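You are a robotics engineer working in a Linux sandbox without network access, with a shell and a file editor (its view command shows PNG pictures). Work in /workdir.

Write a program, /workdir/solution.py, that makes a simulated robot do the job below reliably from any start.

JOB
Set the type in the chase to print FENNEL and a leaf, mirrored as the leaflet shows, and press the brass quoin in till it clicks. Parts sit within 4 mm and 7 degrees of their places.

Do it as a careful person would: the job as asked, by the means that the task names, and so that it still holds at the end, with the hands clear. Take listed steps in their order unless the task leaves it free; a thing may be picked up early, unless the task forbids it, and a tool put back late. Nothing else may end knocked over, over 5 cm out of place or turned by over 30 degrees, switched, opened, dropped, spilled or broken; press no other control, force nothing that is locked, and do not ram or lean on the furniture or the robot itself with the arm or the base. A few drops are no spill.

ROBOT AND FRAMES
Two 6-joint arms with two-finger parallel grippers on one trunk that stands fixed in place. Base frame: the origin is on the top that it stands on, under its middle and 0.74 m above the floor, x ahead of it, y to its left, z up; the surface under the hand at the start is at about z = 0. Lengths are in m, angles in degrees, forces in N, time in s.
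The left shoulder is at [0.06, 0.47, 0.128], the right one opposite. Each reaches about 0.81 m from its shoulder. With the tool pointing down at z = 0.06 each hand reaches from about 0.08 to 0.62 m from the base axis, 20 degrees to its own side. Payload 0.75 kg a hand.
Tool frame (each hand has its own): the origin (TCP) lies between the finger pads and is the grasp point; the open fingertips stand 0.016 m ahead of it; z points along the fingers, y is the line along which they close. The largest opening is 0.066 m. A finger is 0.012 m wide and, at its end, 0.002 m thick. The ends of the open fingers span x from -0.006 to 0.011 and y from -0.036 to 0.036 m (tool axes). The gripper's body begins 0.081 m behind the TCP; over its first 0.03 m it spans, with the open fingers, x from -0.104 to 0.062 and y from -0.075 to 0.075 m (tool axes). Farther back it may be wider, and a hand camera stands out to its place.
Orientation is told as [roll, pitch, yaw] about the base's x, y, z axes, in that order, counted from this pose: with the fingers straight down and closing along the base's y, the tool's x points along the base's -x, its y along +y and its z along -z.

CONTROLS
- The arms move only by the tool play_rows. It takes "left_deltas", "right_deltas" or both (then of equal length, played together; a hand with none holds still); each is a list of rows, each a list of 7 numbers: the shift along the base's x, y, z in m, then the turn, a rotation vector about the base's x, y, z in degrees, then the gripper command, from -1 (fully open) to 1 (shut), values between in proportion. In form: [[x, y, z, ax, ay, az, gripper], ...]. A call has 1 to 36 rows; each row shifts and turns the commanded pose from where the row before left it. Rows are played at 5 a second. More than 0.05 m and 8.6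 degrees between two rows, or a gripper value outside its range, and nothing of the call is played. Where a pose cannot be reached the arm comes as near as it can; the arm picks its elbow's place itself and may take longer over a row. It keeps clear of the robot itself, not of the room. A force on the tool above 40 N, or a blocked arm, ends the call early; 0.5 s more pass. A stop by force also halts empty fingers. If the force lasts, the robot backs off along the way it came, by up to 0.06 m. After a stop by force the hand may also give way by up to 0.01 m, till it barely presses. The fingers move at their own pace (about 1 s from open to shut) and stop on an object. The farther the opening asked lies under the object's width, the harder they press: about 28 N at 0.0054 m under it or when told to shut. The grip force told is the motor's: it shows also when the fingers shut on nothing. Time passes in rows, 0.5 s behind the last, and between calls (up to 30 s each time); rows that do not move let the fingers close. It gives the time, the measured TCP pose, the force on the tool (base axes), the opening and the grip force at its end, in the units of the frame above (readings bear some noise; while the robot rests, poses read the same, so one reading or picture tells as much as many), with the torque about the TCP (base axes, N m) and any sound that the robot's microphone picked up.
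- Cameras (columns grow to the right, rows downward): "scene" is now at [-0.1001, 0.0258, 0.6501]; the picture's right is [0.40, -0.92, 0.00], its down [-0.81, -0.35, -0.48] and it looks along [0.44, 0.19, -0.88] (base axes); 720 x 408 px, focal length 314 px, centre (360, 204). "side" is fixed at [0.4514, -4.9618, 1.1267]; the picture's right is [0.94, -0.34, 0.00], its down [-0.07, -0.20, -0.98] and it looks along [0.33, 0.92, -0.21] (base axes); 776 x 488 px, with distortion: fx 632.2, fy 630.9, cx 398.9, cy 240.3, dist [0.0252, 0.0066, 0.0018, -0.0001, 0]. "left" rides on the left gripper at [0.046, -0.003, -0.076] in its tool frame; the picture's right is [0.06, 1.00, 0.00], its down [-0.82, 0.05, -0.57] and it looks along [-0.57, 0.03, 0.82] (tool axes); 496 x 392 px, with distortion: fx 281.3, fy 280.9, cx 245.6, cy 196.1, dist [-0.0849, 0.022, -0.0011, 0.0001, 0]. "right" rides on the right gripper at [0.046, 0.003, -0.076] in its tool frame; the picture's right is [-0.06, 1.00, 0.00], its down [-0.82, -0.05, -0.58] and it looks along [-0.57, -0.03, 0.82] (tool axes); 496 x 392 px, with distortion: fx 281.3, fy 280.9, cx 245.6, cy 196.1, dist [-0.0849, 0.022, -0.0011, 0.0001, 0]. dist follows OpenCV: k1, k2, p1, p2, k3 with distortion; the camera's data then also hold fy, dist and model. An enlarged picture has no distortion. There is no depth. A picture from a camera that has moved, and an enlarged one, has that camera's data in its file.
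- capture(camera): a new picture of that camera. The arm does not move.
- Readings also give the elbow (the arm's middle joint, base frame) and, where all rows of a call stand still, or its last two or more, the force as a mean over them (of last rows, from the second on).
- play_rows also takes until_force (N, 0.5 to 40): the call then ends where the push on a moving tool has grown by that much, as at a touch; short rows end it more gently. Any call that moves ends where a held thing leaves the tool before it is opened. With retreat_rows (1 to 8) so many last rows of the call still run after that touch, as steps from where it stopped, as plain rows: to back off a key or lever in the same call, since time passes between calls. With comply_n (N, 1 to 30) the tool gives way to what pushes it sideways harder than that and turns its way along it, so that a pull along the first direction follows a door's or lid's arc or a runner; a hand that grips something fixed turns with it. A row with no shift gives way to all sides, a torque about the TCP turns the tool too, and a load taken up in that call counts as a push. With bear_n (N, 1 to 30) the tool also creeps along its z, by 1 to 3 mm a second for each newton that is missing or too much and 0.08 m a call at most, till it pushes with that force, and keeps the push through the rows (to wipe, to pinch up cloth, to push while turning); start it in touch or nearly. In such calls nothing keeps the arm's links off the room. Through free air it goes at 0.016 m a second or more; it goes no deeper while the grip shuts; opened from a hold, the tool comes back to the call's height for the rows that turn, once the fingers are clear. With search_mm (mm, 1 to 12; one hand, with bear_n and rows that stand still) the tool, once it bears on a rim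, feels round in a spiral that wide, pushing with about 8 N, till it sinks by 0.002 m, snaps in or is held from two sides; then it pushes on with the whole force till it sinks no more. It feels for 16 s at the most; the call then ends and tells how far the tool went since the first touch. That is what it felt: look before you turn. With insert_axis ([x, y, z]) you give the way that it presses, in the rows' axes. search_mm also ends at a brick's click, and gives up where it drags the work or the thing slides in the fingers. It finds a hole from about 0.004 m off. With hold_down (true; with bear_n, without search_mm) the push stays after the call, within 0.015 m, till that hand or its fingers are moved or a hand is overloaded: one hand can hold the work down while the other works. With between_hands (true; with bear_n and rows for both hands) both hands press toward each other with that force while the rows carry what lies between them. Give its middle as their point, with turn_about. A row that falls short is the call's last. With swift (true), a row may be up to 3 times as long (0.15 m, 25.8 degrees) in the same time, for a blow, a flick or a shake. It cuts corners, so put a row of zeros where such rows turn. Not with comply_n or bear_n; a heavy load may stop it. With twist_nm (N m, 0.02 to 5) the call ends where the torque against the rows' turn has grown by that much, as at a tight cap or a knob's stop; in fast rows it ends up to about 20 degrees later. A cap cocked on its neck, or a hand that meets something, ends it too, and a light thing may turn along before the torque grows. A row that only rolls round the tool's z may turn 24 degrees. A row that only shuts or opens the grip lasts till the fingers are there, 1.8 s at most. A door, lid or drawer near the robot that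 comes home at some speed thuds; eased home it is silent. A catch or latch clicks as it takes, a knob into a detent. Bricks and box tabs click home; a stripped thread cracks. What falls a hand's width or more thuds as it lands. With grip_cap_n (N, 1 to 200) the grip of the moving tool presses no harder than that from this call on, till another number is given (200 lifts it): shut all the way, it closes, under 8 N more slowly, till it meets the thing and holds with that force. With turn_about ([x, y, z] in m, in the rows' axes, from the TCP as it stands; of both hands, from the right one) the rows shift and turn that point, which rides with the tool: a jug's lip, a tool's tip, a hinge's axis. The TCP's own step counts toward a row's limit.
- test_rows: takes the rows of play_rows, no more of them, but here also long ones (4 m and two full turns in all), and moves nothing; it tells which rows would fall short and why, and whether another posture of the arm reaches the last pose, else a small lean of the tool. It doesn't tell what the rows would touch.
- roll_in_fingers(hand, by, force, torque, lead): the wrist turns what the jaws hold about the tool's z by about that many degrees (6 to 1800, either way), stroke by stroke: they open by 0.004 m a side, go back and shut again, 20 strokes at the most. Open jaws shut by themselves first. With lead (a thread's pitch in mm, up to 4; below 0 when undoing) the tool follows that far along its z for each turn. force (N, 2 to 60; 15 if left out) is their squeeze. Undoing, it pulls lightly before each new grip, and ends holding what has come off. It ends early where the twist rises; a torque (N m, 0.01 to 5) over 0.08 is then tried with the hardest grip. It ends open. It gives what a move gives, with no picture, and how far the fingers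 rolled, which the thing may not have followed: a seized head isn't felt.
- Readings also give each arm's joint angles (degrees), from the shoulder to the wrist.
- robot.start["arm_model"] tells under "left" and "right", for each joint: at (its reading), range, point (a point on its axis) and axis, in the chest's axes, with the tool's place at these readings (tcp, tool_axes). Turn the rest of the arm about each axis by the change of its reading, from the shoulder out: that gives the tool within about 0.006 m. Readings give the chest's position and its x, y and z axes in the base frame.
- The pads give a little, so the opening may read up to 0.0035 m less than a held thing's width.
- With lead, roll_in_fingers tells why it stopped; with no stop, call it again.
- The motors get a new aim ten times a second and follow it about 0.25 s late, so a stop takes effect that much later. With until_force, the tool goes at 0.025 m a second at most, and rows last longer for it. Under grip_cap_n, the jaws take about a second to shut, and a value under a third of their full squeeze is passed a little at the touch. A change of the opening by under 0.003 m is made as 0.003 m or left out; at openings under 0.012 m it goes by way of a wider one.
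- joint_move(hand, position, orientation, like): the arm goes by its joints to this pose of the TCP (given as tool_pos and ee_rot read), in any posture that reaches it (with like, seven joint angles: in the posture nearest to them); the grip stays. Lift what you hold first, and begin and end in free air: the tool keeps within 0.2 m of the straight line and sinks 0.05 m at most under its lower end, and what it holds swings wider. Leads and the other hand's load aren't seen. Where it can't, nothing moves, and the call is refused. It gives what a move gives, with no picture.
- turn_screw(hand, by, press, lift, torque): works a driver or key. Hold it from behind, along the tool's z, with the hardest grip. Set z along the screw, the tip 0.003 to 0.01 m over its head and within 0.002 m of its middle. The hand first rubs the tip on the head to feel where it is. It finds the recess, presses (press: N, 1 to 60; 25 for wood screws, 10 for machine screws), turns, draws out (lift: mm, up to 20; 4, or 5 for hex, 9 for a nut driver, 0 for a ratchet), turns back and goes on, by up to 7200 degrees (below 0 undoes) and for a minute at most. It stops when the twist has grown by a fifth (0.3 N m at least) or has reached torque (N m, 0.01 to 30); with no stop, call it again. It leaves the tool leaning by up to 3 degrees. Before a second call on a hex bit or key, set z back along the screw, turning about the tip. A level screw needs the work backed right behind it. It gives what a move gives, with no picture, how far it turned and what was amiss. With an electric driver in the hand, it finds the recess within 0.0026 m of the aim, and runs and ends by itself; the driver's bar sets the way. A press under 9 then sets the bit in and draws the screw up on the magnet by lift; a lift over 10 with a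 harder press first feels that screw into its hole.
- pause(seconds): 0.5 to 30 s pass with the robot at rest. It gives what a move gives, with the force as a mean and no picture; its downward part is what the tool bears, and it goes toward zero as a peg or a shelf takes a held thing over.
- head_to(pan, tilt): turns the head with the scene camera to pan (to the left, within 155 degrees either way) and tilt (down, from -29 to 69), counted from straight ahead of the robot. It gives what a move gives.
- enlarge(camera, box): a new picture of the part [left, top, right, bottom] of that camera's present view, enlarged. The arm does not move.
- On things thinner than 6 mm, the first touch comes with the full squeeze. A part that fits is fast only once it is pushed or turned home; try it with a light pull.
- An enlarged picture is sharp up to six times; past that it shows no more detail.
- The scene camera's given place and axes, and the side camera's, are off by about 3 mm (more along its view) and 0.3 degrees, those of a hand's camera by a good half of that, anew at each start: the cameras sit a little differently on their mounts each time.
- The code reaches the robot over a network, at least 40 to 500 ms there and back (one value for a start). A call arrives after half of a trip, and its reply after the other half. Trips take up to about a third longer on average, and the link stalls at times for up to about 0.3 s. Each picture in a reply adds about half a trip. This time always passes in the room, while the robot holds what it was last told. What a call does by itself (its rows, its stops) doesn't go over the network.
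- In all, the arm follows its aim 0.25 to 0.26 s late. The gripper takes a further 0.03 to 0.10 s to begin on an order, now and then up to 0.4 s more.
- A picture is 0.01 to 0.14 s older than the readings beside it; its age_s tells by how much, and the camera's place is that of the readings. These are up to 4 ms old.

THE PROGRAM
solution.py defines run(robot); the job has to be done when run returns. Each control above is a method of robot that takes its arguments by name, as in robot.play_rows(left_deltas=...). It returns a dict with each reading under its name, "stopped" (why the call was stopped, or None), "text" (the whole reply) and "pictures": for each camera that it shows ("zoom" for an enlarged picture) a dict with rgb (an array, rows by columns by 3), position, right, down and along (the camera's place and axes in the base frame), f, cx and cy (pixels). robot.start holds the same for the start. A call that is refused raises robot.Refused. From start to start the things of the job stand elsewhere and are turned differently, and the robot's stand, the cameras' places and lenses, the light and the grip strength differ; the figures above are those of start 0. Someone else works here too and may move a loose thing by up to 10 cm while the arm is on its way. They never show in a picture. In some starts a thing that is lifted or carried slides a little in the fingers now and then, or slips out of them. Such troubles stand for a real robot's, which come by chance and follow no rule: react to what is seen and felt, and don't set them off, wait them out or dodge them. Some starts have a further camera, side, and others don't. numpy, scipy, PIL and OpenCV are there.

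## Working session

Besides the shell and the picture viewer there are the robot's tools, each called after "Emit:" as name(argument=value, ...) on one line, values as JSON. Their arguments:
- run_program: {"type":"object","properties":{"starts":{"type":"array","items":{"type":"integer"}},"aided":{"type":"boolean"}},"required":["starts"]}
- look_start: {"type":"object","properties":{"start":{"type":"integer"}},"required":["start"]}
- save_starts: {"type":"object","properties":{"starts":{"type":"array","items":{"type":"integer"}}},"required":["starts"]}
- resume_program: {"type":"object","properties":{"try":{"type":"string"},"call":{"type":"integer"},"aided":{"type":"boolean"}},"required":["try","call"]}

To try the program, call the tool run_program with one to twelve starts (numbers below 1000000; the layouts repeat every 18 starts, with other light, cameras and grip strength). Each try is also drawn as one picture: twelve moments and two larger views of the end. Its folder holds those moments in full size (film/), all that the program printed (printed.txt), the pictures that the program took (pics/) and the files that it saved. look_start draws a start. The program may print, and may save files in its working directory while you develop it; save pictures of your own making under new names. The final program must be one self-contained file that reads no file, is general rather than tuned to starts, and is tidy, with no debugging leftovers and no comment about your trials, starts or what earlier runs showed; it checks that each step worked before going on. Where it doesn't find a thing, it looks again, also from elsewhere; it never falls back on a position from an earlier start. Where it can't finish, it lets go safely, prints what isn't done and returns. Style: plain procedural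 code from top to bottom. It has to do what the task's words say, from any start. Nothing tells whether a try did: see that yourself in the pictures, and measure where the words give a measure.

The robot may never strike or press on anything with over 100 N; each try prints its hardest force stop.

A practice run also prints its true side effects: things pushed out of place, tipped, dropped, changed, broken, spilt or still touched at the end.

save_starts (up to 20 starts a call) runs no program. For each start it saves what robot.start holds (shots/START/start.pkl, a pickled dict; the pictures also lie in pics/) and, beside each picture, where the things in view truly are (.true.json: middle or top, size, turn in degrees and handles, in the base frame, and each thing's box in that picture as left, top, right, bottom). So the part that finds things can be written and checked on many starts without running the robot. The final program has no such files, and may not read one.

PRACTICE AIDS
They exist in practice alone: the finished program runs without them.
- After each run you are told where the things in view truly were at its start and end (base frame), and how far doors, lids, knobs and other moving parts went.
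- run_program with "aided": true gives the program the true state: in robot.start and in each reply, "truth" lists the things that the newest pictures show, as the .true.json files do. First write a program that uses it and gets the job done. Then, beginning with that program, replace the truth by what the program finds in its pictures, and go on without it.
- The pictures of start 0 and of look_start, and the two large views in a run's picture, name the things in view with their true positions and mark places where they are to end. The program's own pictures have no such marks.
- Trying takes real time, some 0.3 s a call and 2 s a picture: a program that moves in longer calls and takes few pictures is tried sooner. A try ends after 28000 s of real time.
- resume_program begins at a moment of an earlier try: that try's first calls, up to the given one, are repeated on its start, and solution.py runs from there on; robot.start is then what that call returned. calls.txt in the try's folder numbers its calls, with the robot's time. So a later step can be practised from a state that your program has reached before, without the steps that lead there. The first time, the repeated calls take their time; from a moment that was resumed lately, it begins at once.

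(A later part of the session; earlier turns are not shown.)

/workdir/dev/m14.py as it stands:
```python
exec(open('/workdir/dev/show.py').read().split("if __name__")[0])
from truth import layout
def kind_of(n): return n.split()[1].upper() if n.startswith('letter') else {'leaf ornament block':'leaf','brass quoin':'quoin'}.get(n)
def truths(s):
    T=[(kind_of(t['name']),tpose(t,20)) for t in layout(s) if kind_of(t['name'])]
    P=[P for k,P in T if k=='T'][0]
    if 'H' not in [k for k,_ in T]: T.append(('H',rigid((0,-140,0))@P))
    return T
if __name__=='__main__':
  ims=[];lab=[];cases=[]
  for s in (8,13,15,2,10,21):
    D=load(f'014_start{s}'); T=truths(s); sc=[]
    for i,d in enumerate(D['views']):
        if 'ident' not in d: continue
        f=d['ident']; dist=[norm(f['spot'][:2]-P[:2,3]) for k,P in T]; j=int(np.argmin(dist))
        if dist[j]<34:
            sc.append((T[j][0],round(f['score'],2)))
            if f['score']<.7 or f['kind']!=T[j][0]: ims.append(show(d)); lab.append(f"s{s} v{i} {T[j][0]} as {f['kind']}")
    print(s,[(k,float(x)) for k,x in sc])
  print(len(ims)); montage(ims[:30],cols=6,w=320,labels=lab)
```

```bash
cd /workdir && cat src/c_motion.py src/d_find.py
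```

```text
# ---------------------------------------------------------------- the arms

def start_job(robot):
    """All that is known while the job runs. The belief holds the errors of both arms' joint readings and the chase's x, y and yaw."""
    chest = np.eye(4)
    chest[:3, :3] = np.array(robot.start['chest axes']).T
    chest[:3, 3] = np.array(robot.start['chest position']) * 1000
    job = dict(robot=robot, reading=robot.start, pieces=[], line=[], failed=[], lost=None, heard='',
               belief=np.zeros(15), doubt=np.diag(np.array([0.7, 0.7, 0.7, 2.5, 2.5, 2.5] * 2 + [1e3, 1e3, 1e2]) ** 2))
    for index, hand in enumerate(HANDS):
        model = robot.start['arm_model'][hand]
        moving = np.ptp(model['range'], axis=1) > 1
        tool = np.eye(4)
        tool[:3, :3] = Rotation.from_matrix(np.array(model['tool_axes']).T * (-1, 1, -1)).as_matrix()
        tool[:3, 3] = np.array(model['tcp']) * 1000
        job[hand] = dict(moving=moving, at=np.array(model['at'])[moving], range=np.array(model['range'])[moving],
                         axes=np.array(model['axis'])[moving] @ chest[:3, :3].T, tool=chest @ tool,
                         points=carry(chest, np.array(model['point'])[moving] * 1000),
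                         part=slice(6 * index, 6 * index + 6), opening=OPEN, held=None, parked=False, lag=np.zeros(6))
        picture = robot.start['pictures'][hand]
        camera = rigid(np.array(picture['position']) * 1000)
        camera[:3, :3] = Rotation.from_matrix(np.transpose([picture[key] for key in ('right', 'down', 'along')])).as_matrix()
        job[hand]['camera'] = inv(read_pose(job, hand)) @ camera
    return job


def forward(arm, joints):
    """The hand's pose at these joint angles, and the step that one degree of each joint gives it."""
    pose, axes, points = np.eye(4), [], []
    for axis, point, angle in zip(arm['axes'], arm['points'], joints - arm['at']):
        axes.append(pose[:3, :3] @ axis)
        points.append(carry(pose, point))
        link = rigid(turn=axis * angle)
        link[:3, 3] = point - link[:3, :3] @ point
        pose = pose @ link
    pose = pose @ arm['tool']
    return pose, np.r_[np.radians(np.cross(axes, pose[:3, 3] - points)).T, np.transpose(axes)]


def joints_for(arm, pose, joints):
    """The joint angles for a pose, sought from the given ones."""
    for _ in range(40):
        now, rates = forward(arm, joints)
        miss = step_between(now, pose)
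        if np.abs(miss).max() < 0.01:
            break
        change = np.linalg.solve(rates.T @ rates + 0.01 * np.eye(6), rates.T @ miss)
        joints = joints + change / max(1, np.abs(change).max() / 20)
    return joints


def read_joints(job, hand):
    return np.array(job['reading'][hand + '_joint angles'])[job[hand]['moving']]


def read_pose(job, hand):
    pose = rigid(np.array(job['reading'][hand + '_tool_pos']) * 1000)
    pose[:3, :3] = Rotation.from_euler('xyz', job['reading'][hand + '_ee_rot'], degrees=True).as_matrix()
    return pose


def read_opening(job, hand):
    return job['reading'][hand + '_opening'] * 1000


def hand_pose(job, hand):
    """Where the hand truly is, as far as the errors of its readings are known."""
    arm, joints = job[hand], read_joints(job, hand)
    return forward(arm, joints + job['belief'][arm['part']])[0] @ inv(forward(arm, joints)[0]) @ read_pose(job, hand)


def chase_pose(job):
    x, y, yaw = job['belief'][12:]
    return rigid((x, y, RIM), (0, 0, yaw))


def learn(job, hand, view, found, of_chase):
    """Corrects the arm's readings by a fit of something that lies flat. Returns its corrected pose."""
    arm, pose, before = job[hand], found['pose'], hand_pose(job, hand)
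    lever = np.eye(6)
    lever[:3, 3:] = np.radians(np.cross(np.eye(3), pose[:3, 3] - before[:3, 3])).T
    effect = np.zeros((6, 15))
    effect[:, arm['part']] = lever @ forward(arm, read_joints(job, hand) + job['belief'][arm['part']])[1]
    effect[(0, 1, 5), (12, 13, 14)] = -1
    axes = np.kron(np.eye(2), pose[:3, :3])
    sight = np.r_[pose[:3, 3] - view['camera'][:3, 3], 0, 0, 0] * (0.003 if of_chase else 0.012)
    noise = (4 * axes @ found['spread'] @ axes.T + np.outer(sight, sight)
             + lever @ np.diag([1, 1, 1, 0.3, 0.3, 0.3]) ** 2 @ lever.T)
    flat = chase_pose(job) if of_chase else rigid((*pose[:2, 3], HEIGHT), (0, 0, yaw_of(pose)))
    used = slice(0, 6) if of_chase else slice(2, 5)
    effect, noise, miss = effect[used], noise[used, used], step_between(pose, flat)[used]
    job['doubt'][arm['part'], arm['part']] += np.diag([0.03, 0.03, 0.03, 0.1, 0.1, 0.1]) ** 2
    trust = inv(effect @ job['doubt'] @ effect.T + noise)
    trust /= max(1, miss @ trust @ miss / 12)
    gain = job['doubt'] @ effect.T @ trust
    job['belief'] = job['belief'] + gain @ miss
    job['doubt'] = job['doubt'] - gain @ effect @ job['doubt']
    return hand_pose(job, hand) @ inv(before) @ pose


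def bearing(job, hand, pose):
    """How far a pose is from the arm's shoulder, and in which direction."""
    x, y = pose[:2, 3] - job[hand]['points'][0, :2]
    return np.hypot(x, y), np.degrees(np.arctan2(y, x))


def twist_of(job, hand, pose):
    """How far the wrist is turned from its middle at this pose."""
    return wrap(yaw_of(pose) - bearing(job, hand, pose)[1])


def route(job, hand, goals, pace=30):
    """The steps that lead the hand along straight lines through the goals, without overturning the wrist.

    Each joint is commanded ahead by its lag. Also returns the joints' command at the end.
    """
    arm, errors = job[hand], job['belief'][job[hand]['part']]
    start, lag, steps = hand_pose(job, hand), arm['lag'], []
    joints = joints_for(arm, start, read_joints(job, hand) + errors)
    command = forward(arm, joints - errors + lag)[0]
    for goal in goals:
        ends = [np.r_[pose[:3, 3], turn_of(pose @ rigid(turn=(0, 0, -yaw_of(pose)))), twist_of(job, hand, pose)]
                for pose in (start, goal)]
        change = ends[1] - ends[0]
        swing = abs(change[6] + wrap(bearing(job, hand, goal)[1] - bearing(job, hand, start)[1]))
        count = int(1.3 * max(norm(change[:3]) / pace, (norm(change[3:6]) + swing) / 8)) + 1
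        for share in np.arange(1, count + 1) / count:
            place = ends[0] + change * (share - 0.05 * np.sin(2 * np.pi * share))
            pose = rigid(place[:3], place[3:6])
            pose = pose @ rigid(turn=(0, 0, place[6] + bearing(job, hand, pose)[1]))
            before, joints = joints, joints_for(arm, pose, joints)
            lag = np.clip(lag + 8 * LAG * (joints - before), -LAG, LAG)
            aim = forward(arm, joints - errors + lag)[0]
            step = step_between(command, aim)
            parts = int(max(norm(step[:3]) / 48, norm(step[3:]) / 8.4)) + 1
            steps += [step / parts] * parts
            command = aim
        start = goal
    return steps, joints - errors + lag


def as_rows(job, hand, steps):
    grip = 1 - 2 * job[hand]['opening'] / OPEN
    return [[*(np.array(step[:3]) / 1000).tolist(), *np.array(step[3:], float).tolist(), grip] for step in steps]


def play(job, hand, steps, **options):
    """Plays steps as rows. Returns why they were stopped, or None."""
    rows = as_rows(job, hand, steps)
    for first in range(0, len(rows), 36):
        job['reading'] = job['robot'].play_rows(**{hand + '_deltas': rows[first:first + 36]}, **options)
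        job['heard'] += str(job['reading'].get('heard', ''))
        if job['reading']['stopped']:
            break
    return job['reading']['stopped']


def move(job, hand, *goals, pace=30, pressing=False):
    """Moves through the goals. With pressing, the last one lies beyond something that the hand will bear on."""
    arm = job[hand]
    steps, command = route(job, hand, goals, pace)
    stopped = play(job, hand, steps + [STILL])
    lag = command - joints_for(arm, read_pose(job, hand), read_joints(job, hand))
    arm['lag'] = 0 * lag if stopped else lag if pressing else np.clip(lag, -LAG, LAG)
    arm['parked'] = False
    if arm['held'] and abs(read_opening(job, hand) - arm['held']['span']) > 6:
        kind, job['lost'], arm['held'] = arm['held']['kind'], hand_pose(job, hand), None
        raise Trouble(f'the {kind} slipped out of the {hand} hand')
    if stopped and not pressing:
        raise Trouble(stopped)
    return stopped


def set_fingers(job, hand, opening):
    job[hand]['opening'] = opening
    play(job, hand, [STILL] * 2)


def settle(job, hand, goal, within):
    """Nudges the hand until it rests at the goal, against the friction of its joints."""
    for attempt in range(9):
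        miss = step_between(hand_pose(job, hand), goal)
        if max(np.abs(miss[:3]).max(), 1.3 * np.abs(miss[3:]).max()) < within * max(1, attempt / 4):
            return
        move(job, hand, goal)
    raise Trouble(f'the {hand} hand does not get to its place')


def in_lane(job, hand, pose):
    """The nearest pose in the lane, at carrying height or above."""
    x = np.clip(pose[0, 3], *LANE)
    base = job[hand]['points'][0]
    half = np.sqrt(REACH ** 2 - (x - base[0]) ** 2)
    return rigid((x, np.clip(pose[1, 3], base[1] - half, base[1] + half), max(CARRY, pose[2, 3])), turn_of(pose))


def way_to(job, hand, goal):
    """The waypoints from where the hand is to a goal: out along the fingers, through the lane, and in."""
    now = hand_pose(job, hand)
    clear = backed(now, max(0, CARRY - now[2, 3]) / now[2, 2])
    way = [now]
    for pose in (clear, in_lane(job, hand, clear), in_lane(job, hand, goal)):
        if min(np.abs(step_between(pose, other)).max() for other in (way[-1], goal)) > 8:
            way.append(pose)
    return way[1:] + [goal]


def park(job, hand):
    if not job[hand]['parked']:
        place = rigid((LANE[1], job[hand]['points'][0, 1], 200))
        move(job, hand, *way_to(job, hand, place), pace=40)
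        job[hand]['parked'] = True


def make_way(job, hand):
    park(job, HANDS[1 - HANDS.index(hand)])


def travel(job, hand, goal):
    make_way(job, hand)
    move(job, hand, *way_to(job, hand, goal))


def can_reach(job, hand, hover, goal):
    """Whether the arm can travel to hover and go on to the goal."""
    arm = job[hand]
    if abs(twist_of(job, hand, goal)) > 165:
        return False
    make_way(job, hand)
    steps, command = route(job, hand, way_to(job, hand, hover) + [goal], 45)
    if norm(step_between(forward(arm, command + job['belief'][arm['part']])[0], goal)) > 20:
        return False
    rows = as_rows(job, hand, [group.sum(0) for group in np.array_split(np.array(steps), min(36, len(steps)))])
    return 'every row is in reach' in job['robot'].test_rows(**{hand + '_deltas': rows})['text']


# ---------------------------------------------------------------- looking

def photo(job, hand, around=None):
    """A view from the hand's camera; with around, an enlarged one of just these points."""
    tool = hand_pose(job, hand)
    lens = job['robot'].start['pictures'][hand]
    camera = tool @ job[hand]['camera']
    if around is None:
        picture = job['robot'].capture(camera=hand)['pictures'][hand]
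    else:
        seen = carry(inv(camera), around)
        places = cv2.projectPoints(seen, np.zeros(3), np.zeros(3), np.array(
            [[lens['f'], 0, lens['cx']], [0, lens['f'], lens['cy']], [0, 0, 1.0]]), np.array(lens.get('dist', [0] * 5), float))[0][:, 0]
        frame = np.array(lens['rgb'].shape[1::-1])
        size = frame * np.clip((np.ptp(places, axis=0) / frame).max(), 1 / 6, 0.95)
        corner = np.clip((places.min(0) + places.max(0) - size) / 2, 0, frame - size)
        picture = job['robot'].enlarge(camera=hand, box=np.r_[corner, corner + size].astype(int).tolist())['pictures']['zoom']
    return make_view(picture, camera, tool, read_opening(job, hand))


def calibrate_camera(job, hand, view):
    """Finds where the camera sits on the hand from the fingertips in its picture."""
    model = finger_model(view['opening'])
    view = dict(view, clear=np.ones_like(view['clear']))
    guess = search(view, view['tool'] @ rigid(PAD), [(view['tool'], model)], 8, 0.5)[0][1]
    found = fit(view, guess, lambda eye: model, (4, 4, 4, 0.01, 0.01, 0.01), 1.5, view['tool'])
    if found['score'] > 0.85:
        job[hand]['camera'] = inv(found['pose']) @ view['camera']
    return found['score'] > 0.85


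# ---------------------------------------------------------------- finding things in a view

def body_of(kind):
    """Half sizes and middle of the box round a piece."""
    top = 0 if kind == 'quoin' else RELIEF
    return np.array([WIDTH[kind] / 2, DEPTH / 2, (HEIGHT + top) / 2]), np.array([0, 0, (top - HEIGHT) / 2])


def corners_of(pose, half, centre=(0, 0, 0)):
    return carry(pose, np.array([(x, y, z) for x in (-1, 1) for y in (-1, 1) for z in (-1, 1)]) * half + centre)


def fit_piece(view, kind, guess, doubt):
    def model_for(eye):
        return piece_model(kind, eye)
    return fit(view, fit(view, guess, model_for, doubt)['pose'], model_for, doubt, 1, guess)


def match_piece(view, kind, pose, span, doubt):
    """The best fit of a piece near a pose."""
    trials = [(pose @ rigid(turn=(0, 0, yaw)), piece_model(kind, eye_in(view, pose))) for yaw in (-4, 0, 4)]
    return fit_piece(view, kind, max(search(view, pose, trials, span), key=lambda result: result[0])[1], doubt)


def match_chase(view, pose, span, turn, doubt):
    """The best fit of the chase near a pose, turned by up to turn about the point under the hand."""
    pivot = rigid((np.clip((inv(pose) @ view['tool'])[0, 3], -100, 100), 0, 0))
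    poses = [pose @ pivot @ rigid(turn=(0, 0, angle)) @ inv(pivot) for angle in np.arange(-turn, turn + 0.1, 1.5)]
    model = chase_model(eye_in(view, pose))
    guess = max(search(view, pose, [(trial, model) for trial in poses], span, max(0.6, span / 20)), key=lambda result: result[0])[1]
    return fit(view, fit(view, guess, chase_model, doubt, max(1.5, span / 5))['pose'], chase_model, doubt, 1, guess)


def spots(view):
    """Places on the table where the picture has strong edges in all directions, the strongest first."""
    size, grain = 200, 1.5
    plane = rigid((*(view['camera'][:2, 3] + 150 * view['camera'][:2, 2]), HEIGHT))
    cues, clear = flatten(view, plane, size, grain)
    field = slopes(cues, 1, clear).view(np.complex64) * cv2.erode(clear, np.ones((5, 5)))[..., None]
    field = field ** 2 / (abs(field) ** 2 + 16)
    total, real, imaginary = (cv2.GaussianBlur(part.sum(2), (0, 0), 6) for part in (abs(field), field.real, field.imag))
    merit = (total - np.hypot(real, imaginary)) * clear
    rows, columns = np.nonzero((merit == cv2.dilate(merit, np.ones((25, 25)))) & (merit > 0.35))
    order = np.argsort(-merit[rows, columns])
    return carry(plane, np.c_[columns - size, rows - size, 0 * rows][order] * grain)


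def identify(view, spot, span):
    """The piece that explains the most edges near a spot."""
    halves = [(kind, half) for kind in WIDTH for half in ((0,) if kind in SYMMETRIC else (0, 180))]
    poses = [(kind, rigid(spot, (0, 0, half + yaw))) for kind, half in halves for yaw in range(0, 180, 10)]
    results = search(view, rigid(spot), [(pose, piece_model(kind, eye_in(view, pose))) for kind, pose in poses], span, 1)
    fits = []
    for index, (kind, _) in enumerate(halves):
        guess = max(results[18 * index:18 * index + 18], key=lambda result: result[0])[1]
        found = fit_piece(view, kind, guess, (5, 5, 6, 3, 3, 8))
        fits.append(dict(found, kind=kind))
    return max(fits, key=lambda found: (found['score'] - 0.5) * found['seen'])


def spot_chase(view):
    """The best fit of the chase anywhere in a view. It faces the robot, more or less."""
    plane = rigid((*(view['camera'][:2, 3] + 200 * view['camera'][:2, 2]), RIM))
    outline = loop(rectangle(*CHASE), -3, WARM, 4)
    results = search(view, plane, [(plane @ rigid(turn=(0, 0, yaw)), outline) for yaw in range(-150, -29, 4)], 160, 3)
    return match_chase(view, max(results, key=lambda result: result[0])[1], 18, 4.5, (20, 20, 10, 5, 5, 5))
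```

```bash
cd /workdir && cat src/e_survey.py src/f_handle.py
```

```text
# ---------------------------------------------------------------- the survey

def stations():
    """The (round, hand, pose) of each view of the table. Later rounds look from other sides."""
    return [(index, hand, rigid((270, side * y, SURVEY), (0, 0, side * (turn - 90))))
            for index, turn in enumerate((0, 50, -50, 180))
            for hand, side, ys in (('left', 1, (40, 160, 280, 400, 520)), ('right', -1, (400, 280, 160, 40))) for y in ys]


def off_chase(job, point):
    """How far a point lies outside the chase's outline."""
    return (np.abs(carry(inv(chase_pose(job)), point)[..., :2]) - CHASE).max(-1)


def calibrate(job, hand):
    for place in (rigid((LANE[1], job[hand]['points'][0, 1] * share, 150), (0, 0, yaw)) for share, yaw in ((1, 0), (0.7, 0), (0.7, 180))):
        travel(job, hand, place)
        if calibrate_camera(job, hand, photo(job, hand)):
            return
    print(f'The {hand} fingertips were not recognised; the camera is taken to be where it is told.')


def study_chase(job, hand, view, span):
    """Learns the chase's place and the arm's errors from a view. Returns whether the chase was there."""
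    found = match_chase(hide_line(job, view), chase_pose(job), span, 6, (20, 20, 10, 5, 5, 5))
    if found['score'] > 0.55 and found['share'] > 0.3:
        learn(job, hand, view, found, True)
        return True
    return False


def hide_line(job, view):
    for kind, pose in job['line']:
        half, centre = body_of(kind)
        view = hide(view, chase_pose(job) @ pose, half + 1, centre)
    return view


def find_chase(job):
    """Finds the chase, then looks at it from three sides, which also shows the errors of the left arm."""
    for _, hand, station in sorted(stations(), key=lambda item: (item[0], item[1], abs(item[2][1, 3] - 270))):
        travel(job, hand, station)
        found = spot_chase(photo(job, hand))
        if found['score'] < 0.5:
            continue
        job['belief'][12:] = *found['pose'][:2, 3], yaw_of(found['pose'])
        job['doubt'][12:], job['doubt'][:, 12:] = 0, 0
        job['doubt'][12:, 12:] = np.diag([50, 50, 20]) ** 2
        seen = 0
        for shift, yaw in (((-100, 0, 140), 0), ((-20, -20, 120), 90), ((-60, 0, 70), 0)):
            travel(job, 'left', chase_pose(job) @ rigid(shift, (0, 0, yaw)))
            seen += study_chase(job, 'left', photo(job, 'left'), 25 if seen else 45)
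            if not seen:
                break
        if seen >= 2:
            return
    raise Trouble('the chase was not found')


def forget(job, point, within):
    job['pieces'] = [piece for piece in job['pieces'] if norm(piece['pose'][:2, 3] - point[:2]) > within]


def inspect(job, hand, spot, span):
    """Takes an enlarged picture of a spot and notes the loose piece that lies there. Returns it, or None."""
    view = photo(job, hand, corners_of(rigid(spot), (span + 20, span + 20, 8), (0, 0, -8)))
    found = identify(view, spot, span)
    is_set = any(norm(step_between(chase_pose(job) @ pose, found['pose'])[:3] * (1, 1, 0.6)) < 9 for _, pose in job['line'])
    if found['score'] < 0.55 or found['share'] < 0.6 or is_set:
        return None
    piece = dict(kind=found['kind'], pose=resting_pose(job, hand, view, found), score=found['score'])
    forget(job, piece['pose'][:3, 3], 20)
    job['pieces'].append(piece)
    return piece


def resting_pose(job, hand, view, found):
    """The pose of a fitted piece. One that lies on the table is level, and shows the arm's errors."""
    pose = found['pose']
    if off_chase(job, pose[:3, 3]) < 20 or tilt_of(pose) > 10:
        return pose
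    pose = learn(job, hand, view, found, False)
    return rigid(pose[:3, 3], (0, 0, yaw_of(pose)))


def look_from(job, hand, station, on_chase):
    """Inspects what lies in the near part of the view from a station and is not known yet."""
    job[hand]['opening'] = OPEN
    travel(job, hand, station)
    view = photo(job, hand)
    if hand == 'right' and abs(station[1, 3]) < 100:
        study_chase(job, hand, view, 35)
    poles = np.array([(0, 0, 65)] + [(*job[side]['points'][0, :2], 105) for side in HANDS])
    for spot in spots(view)[:20]:
        if off_chase(job, spot) < 8:
            if not on_chase:
                continue
            spot += (view['camera'][:3, 3] - spot) * 18 / (view['camera'][2, 3] - spot[2])
        ahead = carry(inv(view['tool']), spot)[0]
        known = any(norm(piece['pose'][:2, 3] - spot[:2]) < 28 for piece in job['pieces'])
        on_robot = (norm(poles[:, :2] - spot[:2], axis=1) < poles[:, 2]).any()
        if -45 < ahead < 160 and spot[0] < 540 and not known and not on_robot:
            inspect(job, hand, spot, 26)


def missing(job):
    """The pieces that are still to be set and whose place is not known."""
    wanted = list(LINE[len(job['line']):])
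    for piece in job['pieces'] + [job[hand]['held'] for hand in HANDS if job[hand]['held']]:
        if piece['kind'] in wanted:
            wanted.remove(piece['kind'])
    return wanted


def survey(job):
    """Looks over the whole table, and from other sides as long as pieces are missing."""
    for index, hand, station in stations():
        if index and not missing(job):
            break
        look_from(job, hand, station, False)


def look_again(job, kind):
    """Searches for a piece, beginning where one was last lost."""
    def detour(item):
        index, _, station = item
        return 40 * index + (0 if job['lost'] is None else norm((inv(station) @ job['lost'])[:2, 3] * (1, 0.4) - (50, 0)))
    for _, hand, station in sorted(stations(), key=detour):
        look_from(job, hand, station, True)
        if any(piece['kind'] == kind for piece in job['pieces']):
            return
    raise Trouble(f'the {kind} was not found')


# ---------------------------------------------------------------- picking up and putting down

def grip_pose(quarter=0, lean=0):
    """The hand's pose in the frame of the piece that it takes."""
    return rigid((0, 0, -BITE), (0, 0, 90 * quarter)) @ rigid(turn=(0, lean, 0)) @ rigid(-PAD)


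def awkwardness(job, hand, tool, others):
    """Grows with what speaks against a pose: reach, twist, lean, and what is near the fingers and the hand's body."""
    reach = bearing(job, hand, backed(tool, 180))[0]
    tips = carry(tool, PAD + [(0, 26, 0), (0, -26, 0)])
    gaps = np.ravel([off_chase(job, tips) - 6] + [norm(tips[:, :2] - other['pose'][:2, 3], axis=1) - 26 for other in others])
    body = carry(tool, BODY)
    pole = carry(inv(tool), (0, 0, body[:, 2].mean()))[:2]
    from_pole = norm(pole - np.clip(pole, BODY.min(0)[:2], BODY.max(0)[:2]))
    # The leaflet stands beyond the pieces and leans back.
    over_leaflet = (body[:, 0] - 0.5 * body[:, 2]).max() - max(380, tool[0, 3] + 40)
    excess = [reach - 525, 190 - reach, 3 * (abs(twist_of(job, hand, tool)) - 150), 1.5 * (65 - from_pole),
              3 * over_leaflet, 0.7 * tilt_of(tool), *(4 * (8 - gaps))]
    return np.maximum(excess, 0).sum()


def plan_grip(job, kind):
    """The easiest (piece, hand, quarter, lean) that can be reached. One that the left hand can set at once is preferred."""
    options = []
    for piece in [piece for piece in job['pieces'] if piece['kind'] == kind]:
        others = [other for other in job['pieces'] if other is not piece]
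        for hand, quarter, lean in product(HANDS, range(4), (0, 15, -15, 30, -30)):
            at_once = hand == 'left' and lean == 0 and quarter in ((0, 2) if kind in SYMMETRIC else (0,))
            cost = awkwardness(job, hand, piece['pose'] @ grip_pose(quarter, lean), others) - 45 * at_once - 50 * piece['score']
            cost += sum(40 + 40 * (lean == old_lean) for old_hand, old_quarter, old_lean, point in job['failed']
                        if (old_hand, old_quarter) == (hand, quarter) and norm(point - piece['pose'][:3, 3]) < 25)
            options.append((cost, piece, hand, quarter, lean))
    for cost, piece, hand, quarter, lean in sorted(options, key=lambda option: option[0])[:30]:
        tool = piece['pose'] @ grip_pose(quarter, lean)
        if can_reach(job, hand, backed(tool, HOVER), backed(tool, -2)):
            return piece, hand, quarter, lean
    job['pieces'] = [piece for piece in job['pieces'] if piece['kind'] != kind]
    raise Trouble(f'the {kind} is out of reach')


def confirm(job, hand, piece, span):
    """Looks whether a piece still lies as noted. Returns its new note."""
    forget(job, piece['pose'][:3, 3], 1)
    seen = inspect(job, hand, piece['pose'][:3, 3], span)
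    if seen and seen['kind'] == piece['kind']:
        if piece['kind'] in SYMMETRIC and abs(yaw_of(inv(piece['pose']) @ seen['pose'])) > 90:
            seen['pose'] = seen['pose'] @ rigid(turn=(0, 0, 180))
        if np.abs(step_between(piece['pose'], seen['pose'])).max() < span:
            return seen
    raise Trouble(f'the {piece["kind"]} does not lie where it did')


def look_in_hand(job, hand, also=()):
    """Finds how the held piece sits in the fingers. Returns the view, which takes in the points of also, too."""
    held = job[hand]['held']
    expected = hand_pose(job, hand) @ held['pose']
    view = photo(job, hand, np.vstack([corners_of(expected, (22, 22, 10), (0, 0, -8)), *also]))
    found = match_piece(view, held['kind'], expected, 7, (3, 2, 4, 2, 6, 2))
    if found['score'] > 0.5:
        held['pose'] = inv(view['tool']) @ found['pose']
    return hide(view, view['tool'] @ held['pose'], *body_of(held['kind']))


def pick(job, kind):
    piece, hand, quarter, lean = plan_grip(job, kind)
    grip, span = grip_pose(quarter, lean), WIDTH[kind] if quarter % 2 else DEPTH
    job['failed'].append((hand, quarter, lean, piece['pose'][:3, 3]))
    job['lost'] = piece['pose']
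    if piece['pose'][0, 3] > LANE[1] + 60:
        # Out there it could be a picture on the leaflet, which a look from elsewhere shows.
        job[hand]['opening'] = OPEN
        travel(job, hand, in_lane(job, hand, rigid((LANE[1], piece['pose'][1, 3], 200))))
        piece = confirm(job, hand, piece, 20)
    job[hand]['opening'] = span + 14
    travel(job, hand, backed(piece['pose'] @ grip, HOVER))
    for span_seen, height in ((24, 20), (10, 0)):
        piece = confirm(job, hand, piece, span_seen)
        settle(job, hand, backed(piece['pose'] @ grip, height), 2.5 if height else 1.8)
    forget(job, piece['pose'][:3, 3], 1)
    set_fingers(job, hand, 0)
    if abs(read_opening(job, hand) + 1 - span) > 3:
        set_fingers(job, hand, span + 14)
        raise Trouble(f'the fingers did not close on the {kind}')
    job['failed'].pop()
    pose = inv(hand_pose(job, hand)) @ piece['pose']
    if kind in SYMMETRIC and quarter == 2:
        pose = pose @ rigid(turn=(0, 0, 180))
    job[hand]['held'] = dict(kind=kind, span=span, pose=pose)
    move(job, hand, backed(hand_pose(job, hand), HOVER))
    look_in_hand(job, hand)


def let_go(job, hand):
    """Takes the load off, opens the fingers and draws them back."""
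    move(job, hand, hand_pose(job, hand))
    held, job[hand]['held'] = job[hand]['held'], None
    job['lost'] = hand_pose(job, hand)
    set_fingers(job, hand, held['span'] + 12)
    move(job, hand, backed(hand_pose(job, hand), HOVER))


def put_down(job, hand):
    """Puts the held piece on a free place from which the left hand can set it."""
    grip, here = inv(job[hand]['held']['pose']), hand_pose(job, hand)[:2, 3]
    options = []
    for point in product(range(100, 340, 15), range(-130, 400, 15), [HEIGHT]):
        room = min([off_chase(job, point) + 15] + [norm(piece['pose'][:2, 3] - point[:2]) for piece in job['pieces']])
        if room > 45 and max(bearing(job, side, rigid(point))[0] for side in ('left', hand)) < 590:
            for place in (rigid(point, (0, 0, yaw)) for yaw in (-135, -90, -45, 0, 45, 180)):
                cost = sum(awkwardness(job, side, place @ way, job['pieces']) for side, way in (('left', grip_pose()), (hand, grip)))
                options.append((cost + max(0, 75 - room) + 0.05 * norm(here - point[:2]), place))
    for _, place in sorted(options, key=lambda option: option[0])[:40]:
        if can_reach(job, hand, backed(place @ grip, HOVER), backed(place @ grip, -4)):
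            break
    else:
        raise Trouble('there is no free place in reach')
    travel(job, hand, backed(place @ grip, HOVER))
    look_in_hand(job, hand)
    grip = inv(job[hand]['held']['pose'])
    settle(job, hand, backed(place, 14) @ grip, 3)
    move(job, hand, backed(place, -3) @ grip, pace=4, pressing=True)
    point = (hand_pose(job, hand) @ inv(grip))[:3, 3]
    let_go(job, hand)
    if not inspect(job, hand, point, 15):
        raise Trouble('the piece that was put down is not seen')
```

```bash
cd /workdir && cat src/g_set.py src/h_run.py dev/hook.py dev/full.py dev/mk.sh dev/ld.py dev/show.py
```

```text
# ---------------------------------------------------------------- setting the line

def over_slot(x, y, z, roll=0):
    """A piece's pose in the chase's frame: its far lower edge is z over the rim, and it is rolled about that edge."""
    return rigid((x, y + DEPTH / 2, z), (-roll, 0, 0)) @ rigid((0, -DEPTH / 2, HEIGHT))


def holding_at(job, chase, pose):
    return chase @ pose @ inv(job['left']['held']['pose'])


def push(job, chase, *poses):
    """Leads the held piece through poses that lie a little beyond the walls. Returns where it has got to."""
    move(job, 'left', *[holding_at(job, chase, pose) for pose in poses], pace=3, pressing=True)
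    return inv(chase) @ hand_pose(job, 'left') @ job['left']['held']['pose']


def sight_chase(job, view):
    """The chase's pose as the hand sees it from close by."""
    found = match_chase(hide_line(job, view), chase_pose(job), 7, 1.5, (3, 3, 2, 0.7, 0.7, 1))
    return found['pose'] if found['score'] > 0.5 else chase_pose(job)


def near_slot(job, x):
    return corners_of(chase_pose(job), (1, CHASE[1] + 4, 0), (x - 25, 0, 0))


def come_over(job, x):
    """Brings the held piece, rolled, to just over the slot at x. Returns the chase's pose."""
    chase = chase_pose(job)
    above = holding_at(job, chase, over_slot(x, -5, 32, ROLL))
    if norm(step_between(hand_pose(job, 'left'), above)) > 50:
        travel(job, 'left', above)
    settle(job, 'left', holding_at(job, chase, over_slot(x, -5, 24, ROLL)), 5)
    chase = sight_chase(job, look_in_hand(job, 'left', near_slot(job, x)))
    for height in (18, 4):
        settle(job, 'left', holding_at(job, chase, over_slot(x, -5, height, ROLL)), 2)
    return chase


def lift_out(job, why):
    move(job, 'left', backed(hand_pose(job, 'left'), 30), pace=8)
    raise Trouble(why)


def tight_place(index):
    """Where along the slot a piece stands when the line is pushed up to the right end."""
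    return SLOT[0] - sum(WIDTH[kind] for kind in LINE[:index]) - WIDTH[LINE[index]] / 2


def set_type(job, kind):
    """Dips one edge of the block into the slot, finds the far wall, stands the block up and slides it to the line."""
    home = tight_place(len(job['line']))
    end = job['line'][-1][1][0, 3] - WIDTH[job['line'][-1][0]] / 2 if job['line'] else SLOT[0]
    x = max(end - WIDTH[kind] / 2 - 8, (end + PIN + 2) / 2)
    chase = come_over(job, x)
    pose = push(job, chase, over_slot(x, -4, -3, ROLL), over_slot(x, 5, -4, ROLL), over_slot(x, 5, -7), over_slot(x, 3, -13))
    if pose[2, 3] > SEAT + 4:
        lift_out(job, f'the {kind} did not drop into the slot')
    for beyond in (4, 7):
        if push(job, chase, over_slot(home + beyond, 0, -11))[0, 3] > home - 1:
            break
    let_go(job, 'left')
    check_seat(job, kind, home)


def set_quoin(job):
    """Lets the quoin down along the line's end, draws it back onto its pin and presses till it clicks."""
    chase = come_over(job, PIN - 3)
    job['heard'] = ''
    pose = push(job, chase, over_slot(PIN + 6, -5, 3, ROLL), over_slot(PIN + 5, -4, -3, ROLL), over_slot(PIN + 4, 5, -5, ROLL),
                over_slot(PIN + 3, 4, -8), over_slot(PIN - 5, 1, -9), over_slot(PIN - 2, 0, -13))
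    if pose[2, 3] > SEAT + 4:
        lift_out(job, 'the quoin did not go onto its pin')
    for depth in range(14, 34, 2):
        if clicked(job) or job['reading']['stopped']:
            break
        push(job, chase, over_slot(PIN, 0, -depth))
    if not clicked(job):
        lift_out(job, 'the quoin did not click')
    let_go(job, 'left')
    check_seat(job, 'quoin', PIN)


def clicked(job):
    return 'snap' in job['heard'] or 'click' in job['heard']


def check_seat(job, kind, x):
    """Looks whether the piece that was let go sits in the slot at x, and adds it to the line."""
    expected = chase_pose(job) @ rigid((x, 0, SEAT))
    view = photo(job, 'left', np.vstack([corners_of(expected, (25, 25, 8)), near_slot(job, x)]))
    found = match_piece(view, kind, expected, 8, (4, 4, 4, 3, 3, 3))
    pose = inv(sight_chase(job, hide(view, found['pose'], *body_of(kind)))) @ found['pose']
    if found['score'] < 0.45 or np.any(np.abs(step_between(rigid((x, 0, SEAT)), pose)) > (6, 3, 4, 6, 6, 5)):
        raise Trouble(f'the {kind} does not sit in the slot')
    job['line'].append((kind, pose))


# ---------------------------------------------------------------- the job

def take_step(job):
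    """Does what brings the line's next piece nearer to its place."""
    kind = LINE[len(job['line'])]
    held = job['left']['held']
    if job['right']['held']:
        put_down(job, 'right')
    elif held and (tilt_of(held['pose']) > 9 or abs(yaw_of(held['pose'])) > 20):
        put_down(job, 'left')
    elif held:
        set_quoin(job) if kind == 'quoin' else set_type(job, kind)
    elif any(piece['kind'] == kind for piece in job['pieces']):
        pick(job, kind)
    else:
        look_again(job, kind)


def leave(job):
    """Puts down what is still held and takes both hands out of the way."""
    for action, hand in product((put_down, park), HANDS):
        try:
            if action is park or job[hand]['held']:
                action(job, hand)
        except (Trouble, job['robot'].Refused) as trouble:
            print(f'While leaving: {trouble}.')


def run(robot):
    job = start_job(robot)
    troubles, surveyed = 0, False
    while len(job['line']) < len(LINE) and troubles < 25:
        try:
            if not surveyed:
                for hand in HANDS:
                    calibrate(job, hand)
                find_chase(job)
                survey(job)
                surveyed = True
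            take_step(job)
        except (Trouble, robot.Refused) as trouble:
            troubles += 1
            print(f'Trouble: {trouble}.')
    leave(job)
    undone = LINE[len(job['line']):]
    print('Not set: ' + ', '.join(undone) + '.' if undone else 'The line is set and the quoin has clicked.')


# ================= development hooks
import pickle as _pickle, time as _time, traceback as _tb
np.set_printoptions(precision=2, suppress=True, linewidth=200)
_LOG = []
_VIEWS = []
class _Rec:
    def __init__(s, r): s._r = r; s.start = r.start; s.Refused = r.Refused; s.truth = {}; s.n = 0
    def __getattr__(s, name):
        def call(**k):
            out = getattr(s._r, name)(**k); s.n += 1
            _LOG.append(dict(call=name, n=s.n, args=k, out={a: b for a, b in out.items() if a != 'pictures'}))
            if out.get('pictures'): s.pic = list(out['pictures'].values())[0]
            if 'truth' in out: s.last_truth = out['truth']
            if name == 'play_rows' and (out['stopped'] or out.get('heard')): print('   !!', s.n, out['stopped'], out.get('heard'))
            return out
        return call
_photo = photo
def photo(job, hand, around=None):
    v = _photo(job, hand, around); r = job['robot']
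    v['id'] = len(_VIEWS)
    _VIEWS.append(dict(pic=r.pic, camera=v['camera'], tool=v['tool'], opening=v['opening'], hand=hand, n=r.n, fits=[], belief=job['belief'].copy(),
                       read={a: b for a, b in job['reading'].items() if a not in ('pictures', 'arm_model', 'text')}))
    return v
_fit = fit
def fit(view, pose, model_for, *a, **k):
    f = _fit(view, pose, model_for, *a, **k)
    if 'id' in view: _VIEWS[view['id']]['fits'].append(dict(f, model=model_for(eye_in(view, f['pose'])), clear=np.packbits(view['clear'])))
    return f
def _wrap(main):
    def run(robot):
        t0 = _time.time(); rec = _Rec(robot)
        try: main(rec)
        except Exception: print(_tb.format_exc())
        print('calls', rec.n, 'views', len(_VIEWS), 'cpu %.0f' % _time.process_time(), 'clock', [l['out']['clock'] for l in _LOG if 'clock' in l['out']][-1:])
        _pickle.dump(dict(log=_LOG, views=_VIEWS, truth=robot.start.get('truth'), model=robot.start.get('arm_model')), open('data.pkl', 'wb'))
    return run
def _truth(robot, name):
    return [rigid((t['centre'][0] * 1000, t['centre'][1] * 1000, 20), (0, 0, t['yaw'])) for t in robot.start['truth'] if name in t['name']]
def vec(P): return np.r_[P[:3,3],turn_of(P)]
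_identify = identify
def identify(view, spot, span):
    f = _identify(view, spot, span)
    if 'id' in view: _VIEWS[view['id']]['ident'] = dict(f, spot=spot, span=span); _VIEWS[view['id']]['fits'] = [dict(f, model=piece_model(f['kind'], eye_in(view, f['pose'])), clear=np.packbits(view['clear']))]
    print('   v%d ident %s %.2f %.2f' % (view['id'], f['kind'], f['score'], f['share']), vec(f['pose']).round(1), 'off %.0f' % norm(spot[:2] - f['pose'][:2, 3]))
    return f

def _trace(name, show=lambda out: ''):
    f = globals()[name]
    def g(job, *a, **k):
        try: out = f(job, *a, **k)
        except Trouble as t: print('  [%d] %s' % (job['robot'].n, name), [x for x in a if isinstance(x, str)], 'TROUBLE', t); raise
        print('  [%d] %s' % (job['robot'].n, name), *[x for x in a if isinstance(x, str)], show(job, a, out)); return out
    globals()[name] = g
_trace('plan_grip', lambda job, a, o: '%s q%d lean %d at %s' % (*o[1:], vec(o[0]['pose'])[[0, 1, 5]].round()))
_trace('push', lambda job, a, o: '%s F %s' % (vec(o).round(1), job['reading']['left_wrist_force']))
_trace('look_in_hand', lambda job, a, o: 'v%d %.2f %s' % (o['id'], _VIEWS[o['id']]['fits'][-1]['score'], vec(job[a[0]]['held']['pose']).round(1)))
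_trace('sight_chase', lambda job, a, o: '%.2f %s' % (_VIEWS[a[0]['id']]['fits'][-1]['score'], step_between(chase_pose(job), o).round(1)))
_trace('check_seat', lambda job, a, o: 'v%d %.2f %s want %.1f' % (len(_VIEWS) - 1, _VIEWS[-1]['fits'][1]['score'], vec(job['line'][-1][1]).round(1), a[1]))
_trace('put_down', lambda job, a, o: vec(job['pieces'][-1]['pose']).round())
_trace('survey', lambda job, a, o: '%s missing %s' % (job['belief'].round(1), missing(job)))
_trace('look_again', lambda job, a, o: '')
_trace('pick', lambda job, a, o: '')
_run = run
def main(robot):
    try: _run(robot)
    finally: print(('.' * 150 + '\n') * 14, end='')
run = _wrap(main)
#!/bin/sh
cd /workdir; cat src/[a-y]_*.py dev/hook.py "$1" > solution.py; python3 -m py_compile solution.py
import pickle,sys,glob,time,json; sys.path.insert(0,'/workdir/dev')
from mont import montage
for f in sorted(glob.glob('/workdir/src/[a-y]_*.py')): exec(compile(open(f).read(),f,'exec'))
np.set_printoptions(precision=2,suppress=True,linewidth=200)
def rawview(pic,r,h,dt=(0,0,0)):
    E=np.eye(4);E[:3,:3]=Rotation.from_euler('xyz',r[h+'_ee_rot'],degrees=True).as_matrix();E[:3,3]=np.array(r[h+'_tool_pos'])*1000
    T=np.eye(4); T[:3,:3]=Rotation.from_matrix(np.array([pic['right'],pic['down'],pic['along']]).T).as_matrix(); T[:3,3]=np.array(pic['position'])*1000+E[:3,:3]@dt
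    v=make_view(pic,T,E,r[h+'_opening']*1000); v['rgb']=und(pic); return v
def und(p):
    if 'dist' not in p: return p['rgb']
    return cv2.undistort(p['rgb'],np.array([[p['f'],0,p['cx']],[0,p['fy'],p['cy']],[0,0,1]]),np.array(p['dist'],float))
def draw(v,pose,model,im=None,gain=1):
    if im is None:
        im=np.clip(v['rgb']*float(gain),0,255).astype(np.uint8); im[v['clear']==0,2]=90
    m=model(eye_in(v,pose)); q,n,t,vis=find_edges(v,pose,m,max(1.5,.4*pixels_per_mm(v,pose))); u=project(v,pose,m[:,:3])
    for a,b,w,s in zip(u,q,t,vis):
        if s: cv2.circle(im,tuple(np.round(a*4).astype(int).tolist()),4,(0,255,0) if w>.5 and norm(a-b)<1.2 else (255,0,0),-1,shift=2)
    return im
def rectify(v,pose,x0,x1,y0,y1,res,z=0,img=None):
    X,Y=np.meshgrid(np.arange(x0,x1,res),np.arange(y1,y0,-res)); u=project(v,pose,np.dstack([X,Y,X*0+z]))
    return sample(v['rgb'] if img is None else img,u)
def tpose(t,z): return rigid((t['centre'][0]*1000,t['centre'][1]*1000,z),(0,0,t['yaw']))
class _R: pass
def devjob(s=0):
    r=_R(); r.start=pickle.load(open(f'/workdir/shots/{s%18}/start.pkl','rb')); return start_job(r)
def load(run): return pickle.load(open((glob.glob(f'/workdir/runs/{run}/data.pkl') or glob.glob(f'/workdir/runs/{run}*/data.pkl'))[0],'rb'))
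def getview(d):
    v=make_view(d['pic'],d['camera'],d['tool'],d['opening']); v['rgb']=und(d['pic']); return v
exec(open('/workdir/dev/ld.py').read())
def show(d,gain=None):
    v=getview(d); im=v['rgb'].copy()
    if gain is None: gain=max(1,110/im.mean())
    im=np.clip(im*float(gain),0,255).astype(np.uint8); fs=d['fits']
    fs=[f for i,f in enumerate(fs) if i==len(fs)-1 or norm(fs[i+1]['pose'][:3,3]-f['pose'][:3,3])>5 or abs(len(f['model'])-len(fs[i+1]['model']))>25]
    for i,f in enumerate(fs[-6:]):
        w=dict(v,clear=np.unpackbits(f['clear'])[:v['clear'].size].reshape(v['clear'].shape))
        draw(w,f['pose'],lambda e:f['model'],im); cv2.putText(im,'%.2f'%f['score'],(440,15+15*i),0,.45,(255,255,0))
    return im
if __name__=='__main__':
    D=load(sys.argv[1]); idx=[]
    for a in sys.argv[2].split(','):
        idx+=list(range(len(D['views'])))[slice(*[int(x) if x else None for x in a.split(':')])] if ':' in a else [int(a)]
    montage([show(D['views'][i]) for i in idx],cols=int(sys.argv[3]) if len(sys.argv)>3 else 4,labels=[f"{i} n{D['views'][i]['n']}" for i in idx],w=int(sys.argv[4]) if len(sys.argv)>4 else None)
```

```bash
cd /workdir && head -80 runs/015_start11/printed.txt | cut -c1-200; python3 dev/show.py 015_start11 0:24 6 300; cat dev/m15.py
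```

```text
   v7 ident H 0.66 1.00 [375.8  34.1  18.7   1.4   0.4  90.2] off 4
   v8 ident quoin 0.92 1.00 [162.   55.2  14.7  -0.8  -2.3  77. ] off 16
   v9 ident E 0.89 1.00 [ 334.  -104.8   21.1    0.3    0.1  -16.6] off 7
   v10 ident quoin 0.42 1.00 [515.1  27.6  19.9   0.9  -1.1 162.8] off 13
   v11 ident E 0.78 0.68 [ 58.9  77.1  23.7   1.    0.3 -25.2] off 20
   v13 ident N 0.80 1.00 [396.  107.3  19.8  -2.1   0.2  34.6] off 11
   v14 ident T 0.80 1.00 [374.8 174.3  19.8   0.9   0.2 -89.8] off 10
   v15 ident leaf 0.43 1.00 [ 539.1   91.7   17.2   -1.     0.2 -108.8] off 12
   v16 ident N 0.84 0.94 [422.5 204.2  19.   -1.3   0.6 169.7] off 11
   v18 ident L 0.58 1.00 [302.4 320.3  22.4   0.2   0.1  97.3] off 16
   v20 ident leaf 0.74 1.00 [127.5 360.7  19.6  -0.4  -0.4 121.2] off 22
   v22 ident quoin 0.15 1.00 [152.7 509.2  16.9  -0.1   0.2 168.6] off 16
   v25 ident L 0.82 1.00 [ 271.1 -153.8   17.9    0.8   -2.4  -71.5] off 15
   v26 ident L 0.44 1.00 [ 262.5 -148.3   22.    -0.6    0.7  -70.8] off 28
   v29 ident L 0.40 0.94 [506.3  44.3  21.6  -1.7  -3.6 -19.3] off 20
   v30 ident quoin 0.20 1.00 [473.    6.5  21.1   0.5  -0.8  71.9] off 26
   v34 ident quoin 0.76 1.00 [156.3  58.7  19.1   1.1  -1.4  76.4] off 24
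   v40 ident leaf 0.58 0.38 [249.3  -0.6  20.1  -1.   -1.5  -0.4] off 26
   v46 ident T 0.78 1.00 [365.9 172.9  18.2  -2.   -1.5 -90.9] off 26
   v47 ident quoin 0.73 0.39 [303.6 207.6  20.6   0.8  -0.2  -1. ] off 23
   v48 ident F 0.27 1.00 [101.9 563.3  20.4  -1.8   1.2  89.1] off 26
   v49 ident quoin 0.27 1.00 [127.  541.2  20.7  -0.9   3.7  43.8] off 29
   v51 ident F 0.24 1.00 [152.2 521.8  19.6  -0.4   0.6  45.1] off 5
   v52 ident L 0.23 0.93 [137.6 537.9  19.8   0.4   0.5  44.1] off 25
   v62 ident quoin 0.17 1.00 [ 98.5 564.1  20.3   0.2   1.4  89.6] off 19
   v63 ident L 0.14 1.00 [153.7 516.7  19.7  -0.4  -0.4  50.3] off 7
   v66 ident L 0.28 1.00 [  42.5 -363.4   20.5   -1.3    1.1   89.6] off 26
   v67 ident quoin 0.28 0.44 [  81.3 -369.4   20.4    0.6   -0.5   89.4] off 31
  [122] survey [  0.4   0.2   0.1  -1.6   0.1   0.9  -0.5  -0.   -0.    2.2   0.9   0.  274.8 102.5 -90.8] missing ['F']
   v71 ident quoin 0.44 1.00 [511.6  23.1  20.4   1.4  -1.1 161.9] off 12
   v72 ident leaf 0.40 1.00 [276.2  23.2  31.7  -1.3   1.6 -90.7] off 12
   v73 ident quoin 0.21 1.00 [303.9   5.6  40.4   0.1   1.8  -1. ] off 15
   v74 ident T 0.26 1.00 [248.2  15.7  35.5  -0.3  -0.5  -0.5] off 25
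   v75 ident quoin 0.29 1.00 [465.3 -17.4  18.8  -1.4   1.4  68.1] off 24
   v77 ident leaf 0.44 1.00 [ 534.3   87.4   17.5   -1.3    0.3 -109.6] off 10
   v78 ident leaf 0.38 1.00 [251.6 184.1  36.3  -1.6  -0.7 -90.3] off 5
   v79 ident L 0.44 1.00 [274.7   7.9  40.3  -3.8  -2.9 -91. ] off 19
   v80 ident L 0.29 1.00 [306.3  11.   37.7   0.3   0.9  -1.4] off 10
   v81 ident L 0.35 1.00 [247.7   6.4  38.3  -2.4  -3.1 -90.3] off 10
   v83 ident leaf 0.33 1.00 [297.6 212.   38.3   0.6  -0.2 179.3] off 19
   v84 ident leaf 0.41 1.00 [249.6 209.2  33.7   0.5  -1.1 -90.6] off 11
   v85 ident leaf 0.40 1.00 [249.8 209.4  34.4  -0.2  -0.1 -91.2] off 23
   v86 ident leaf 0.40 1.00 [250.  209.7  35.3   0.2   0.2 -91.5] off 17
   v89 ident quoin 0.11 1.00 [155.3 510.4  20.5  -0.4  -0.1 169.4] off 16
   v91 ident quoin 0.10 1.00 [  49.9 -381.8   19.2    0.1   -0.1   -0.3] off 27
   v94 ident leaf 0.30 1.00 [250.   -7.1  37.4   0.2  -0.2 -89.9] off 22
   v95 ident L 0.25 1.00 [299.  -15.   37.7   1.2   1.9 -89.7] off 14
   v97 ident F 0.33 0.81 [506.   42.1  19.5   0.   -1.6 -19. ] off 17
   v98 ident leaf 0.31 1.00 [296.9  -1.2  38.3   1.8  -2.3  89.4] off 18
   v99 ident leaf 0.38 1.00 [247.2   0.9  30.4   1.3  -2.3  89.3] off 19
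   v100 ident quoin 0.21 1.00 [470.7   5.1  18.8   0.7  -0.1  71.4] off 21
   v102 ident quoin 0.22 1.00 [303.1   3.3  35.4   0.4  -2.   -0.9] off 12
   v103 ident leaf 0.37 1.00 [249.1   6.1  37.5   0.5  -0.4  89.4] off 19
   v104 ident quoin 0.32 1.00 [245.4  34.3  37.2  -0.1  -0.1  -0.5] off 31
   v106 ident L 0.18 1.00 [299.6 209.3  37.6   0.2  -0.1  89.2] off 12
   v107 ident L 0.35 1.00 [270.3 185.1  35.8  -1.7   1.8 179.2] off 9
   v108 ident quoin 0.27 0.92 [301.6   9.5  35.8   0.1  -2.3  -0.9] off 13
   v110 ident leaf 0.34 1.00 [302.3 210.1  39.4   2.6  -0.4 -90.3] off 14
   v111 ident leaf 0.40 1.00 [248.7 211.3  41.5   1.7   0.7 -90.7] off 16
   v112 ident leaf 0.39 1.00 [248.8 210.1  38.1   1.3   0.4 -90.8] off 22
   v113 ident leaf 0.38 1.00 [249.  210.1  39.    1.7   0.6 -90.7] off 12
   v115 ident L 0.46 0.53 [300.2 220.3  38.8  -1.3   0.3  -1. ] off 19
   v120 ident leaf 0.43 0.44 [295.5  -9.5  37.6  -0.7  -1.1 179.2] off 21
   v122 ident quoin 0.28 1.00 [294.9  -5.   37.    1.3  -1.6  89.4] off 15
   v123 ident leaf 0.40 1.00 [245.9   0.6  38.1   0.7  -2.5  89.4] off 20
   v125 ident quoin 0.26 1.00 [305.9   3.9  38.    0.1  -1.7  -1.3] off 12
   v126 ident leaf 0.46 1.00 [278.3  22.2  37.1   2.    2.1  89.1] off 12
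   v127 ident quoin 0.24 1.00 [249.7  12.3  37.1  -0.1   1.2  -0.5] off 23
   v129 ident leaf 0.30 1.00 [253.5 184.1  38.1   0.1  -0.8  89.3] off 7
   v131 ident leaf 0.37 1.00 [299.7 211.7  37.5  -0.8  -1.7 179.4] off 18
   v132 ident leaf 0.36 1.00 [252.1 210.6  37.8   0.2   1.  -90.7] off 12
   v133 ident leaf 0.36 1.00 [252.1 210.6  37.8   0.9   1.1 -90.8] off 23
   v135 ident quoin 0.70 0.43 [302.4 219.3  37.8  -1.1  -0.   -0.9] off 23
   v136 ident L 0.30 1.00 [102.3 564.1  20.9  -0.3   0.7  89.3] off 25
   v137 ident L 0.23 1.00 [159.4 507.7  19.1  -0.1   0.2 178.6] off 22
   v138 ident T 0.53 0.35 [250.3 222.1  38.3  -1.5   1.4  89.5] off 20
   v140 ident F 0.26 1.00 [152.1 520.6  19.1  -1.5  -0.3  45.5] off 6
   v141 ident L 0.22 0.95 [138.6 536.   20.1   0.1   0.8  43.7] off 28
   v145 ident leaf 0.38 0.75 [251.4  -5.6  38.1  -0.1  -2.   89. ] off 21
   v146 ident quoin 0.25 0.35 [306.3  -7.4  38.4   0.8  -0.7 169. ] off 25
exec(open('/workdir/dev/m14.py').read().rsplit("if __name__",1)[0])
for s in map(int,sys.argv[1:]):
    D=load(f'014_start{s}'); T=truths(s); sc=[]; fp=[]; t0=time.time(); n=0
    for i,d in enumerate(D['views']):
        if 'ident' not in d: continue
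        f=d['ident']; dist=[norm(f['spot'][:2]-P[:2,3]) for k,P in T]; j=int(np.argmin(dist))
        if dist[j]<34 or f['score']>.28:
            g=identify(getview(d),f['spot'],26); n+=1
            e=wrap(yaw_of(g['pose'])-yaw_of(T[j][1])); e=wrap(2*e)/2 if g['kind'] in SYMMETRIC else e
            if dist[j]<40: sc.append('%s%s %.2f>%.2f%s'%(T[j][0],'' if g['kind']==T[j][0] and abs(e)<10 else '!'+g['kind'],f['score'],g['score'],'' if g['share']>.9 else '(%.1f)'%g['share']))
            else: fp.append(round(float(g['score']),2))
    print(s,' | '.join(sc),'FP',sorted(fp)[::-1][:5],'%.2f s'%((time.time()-t0)/n))
```

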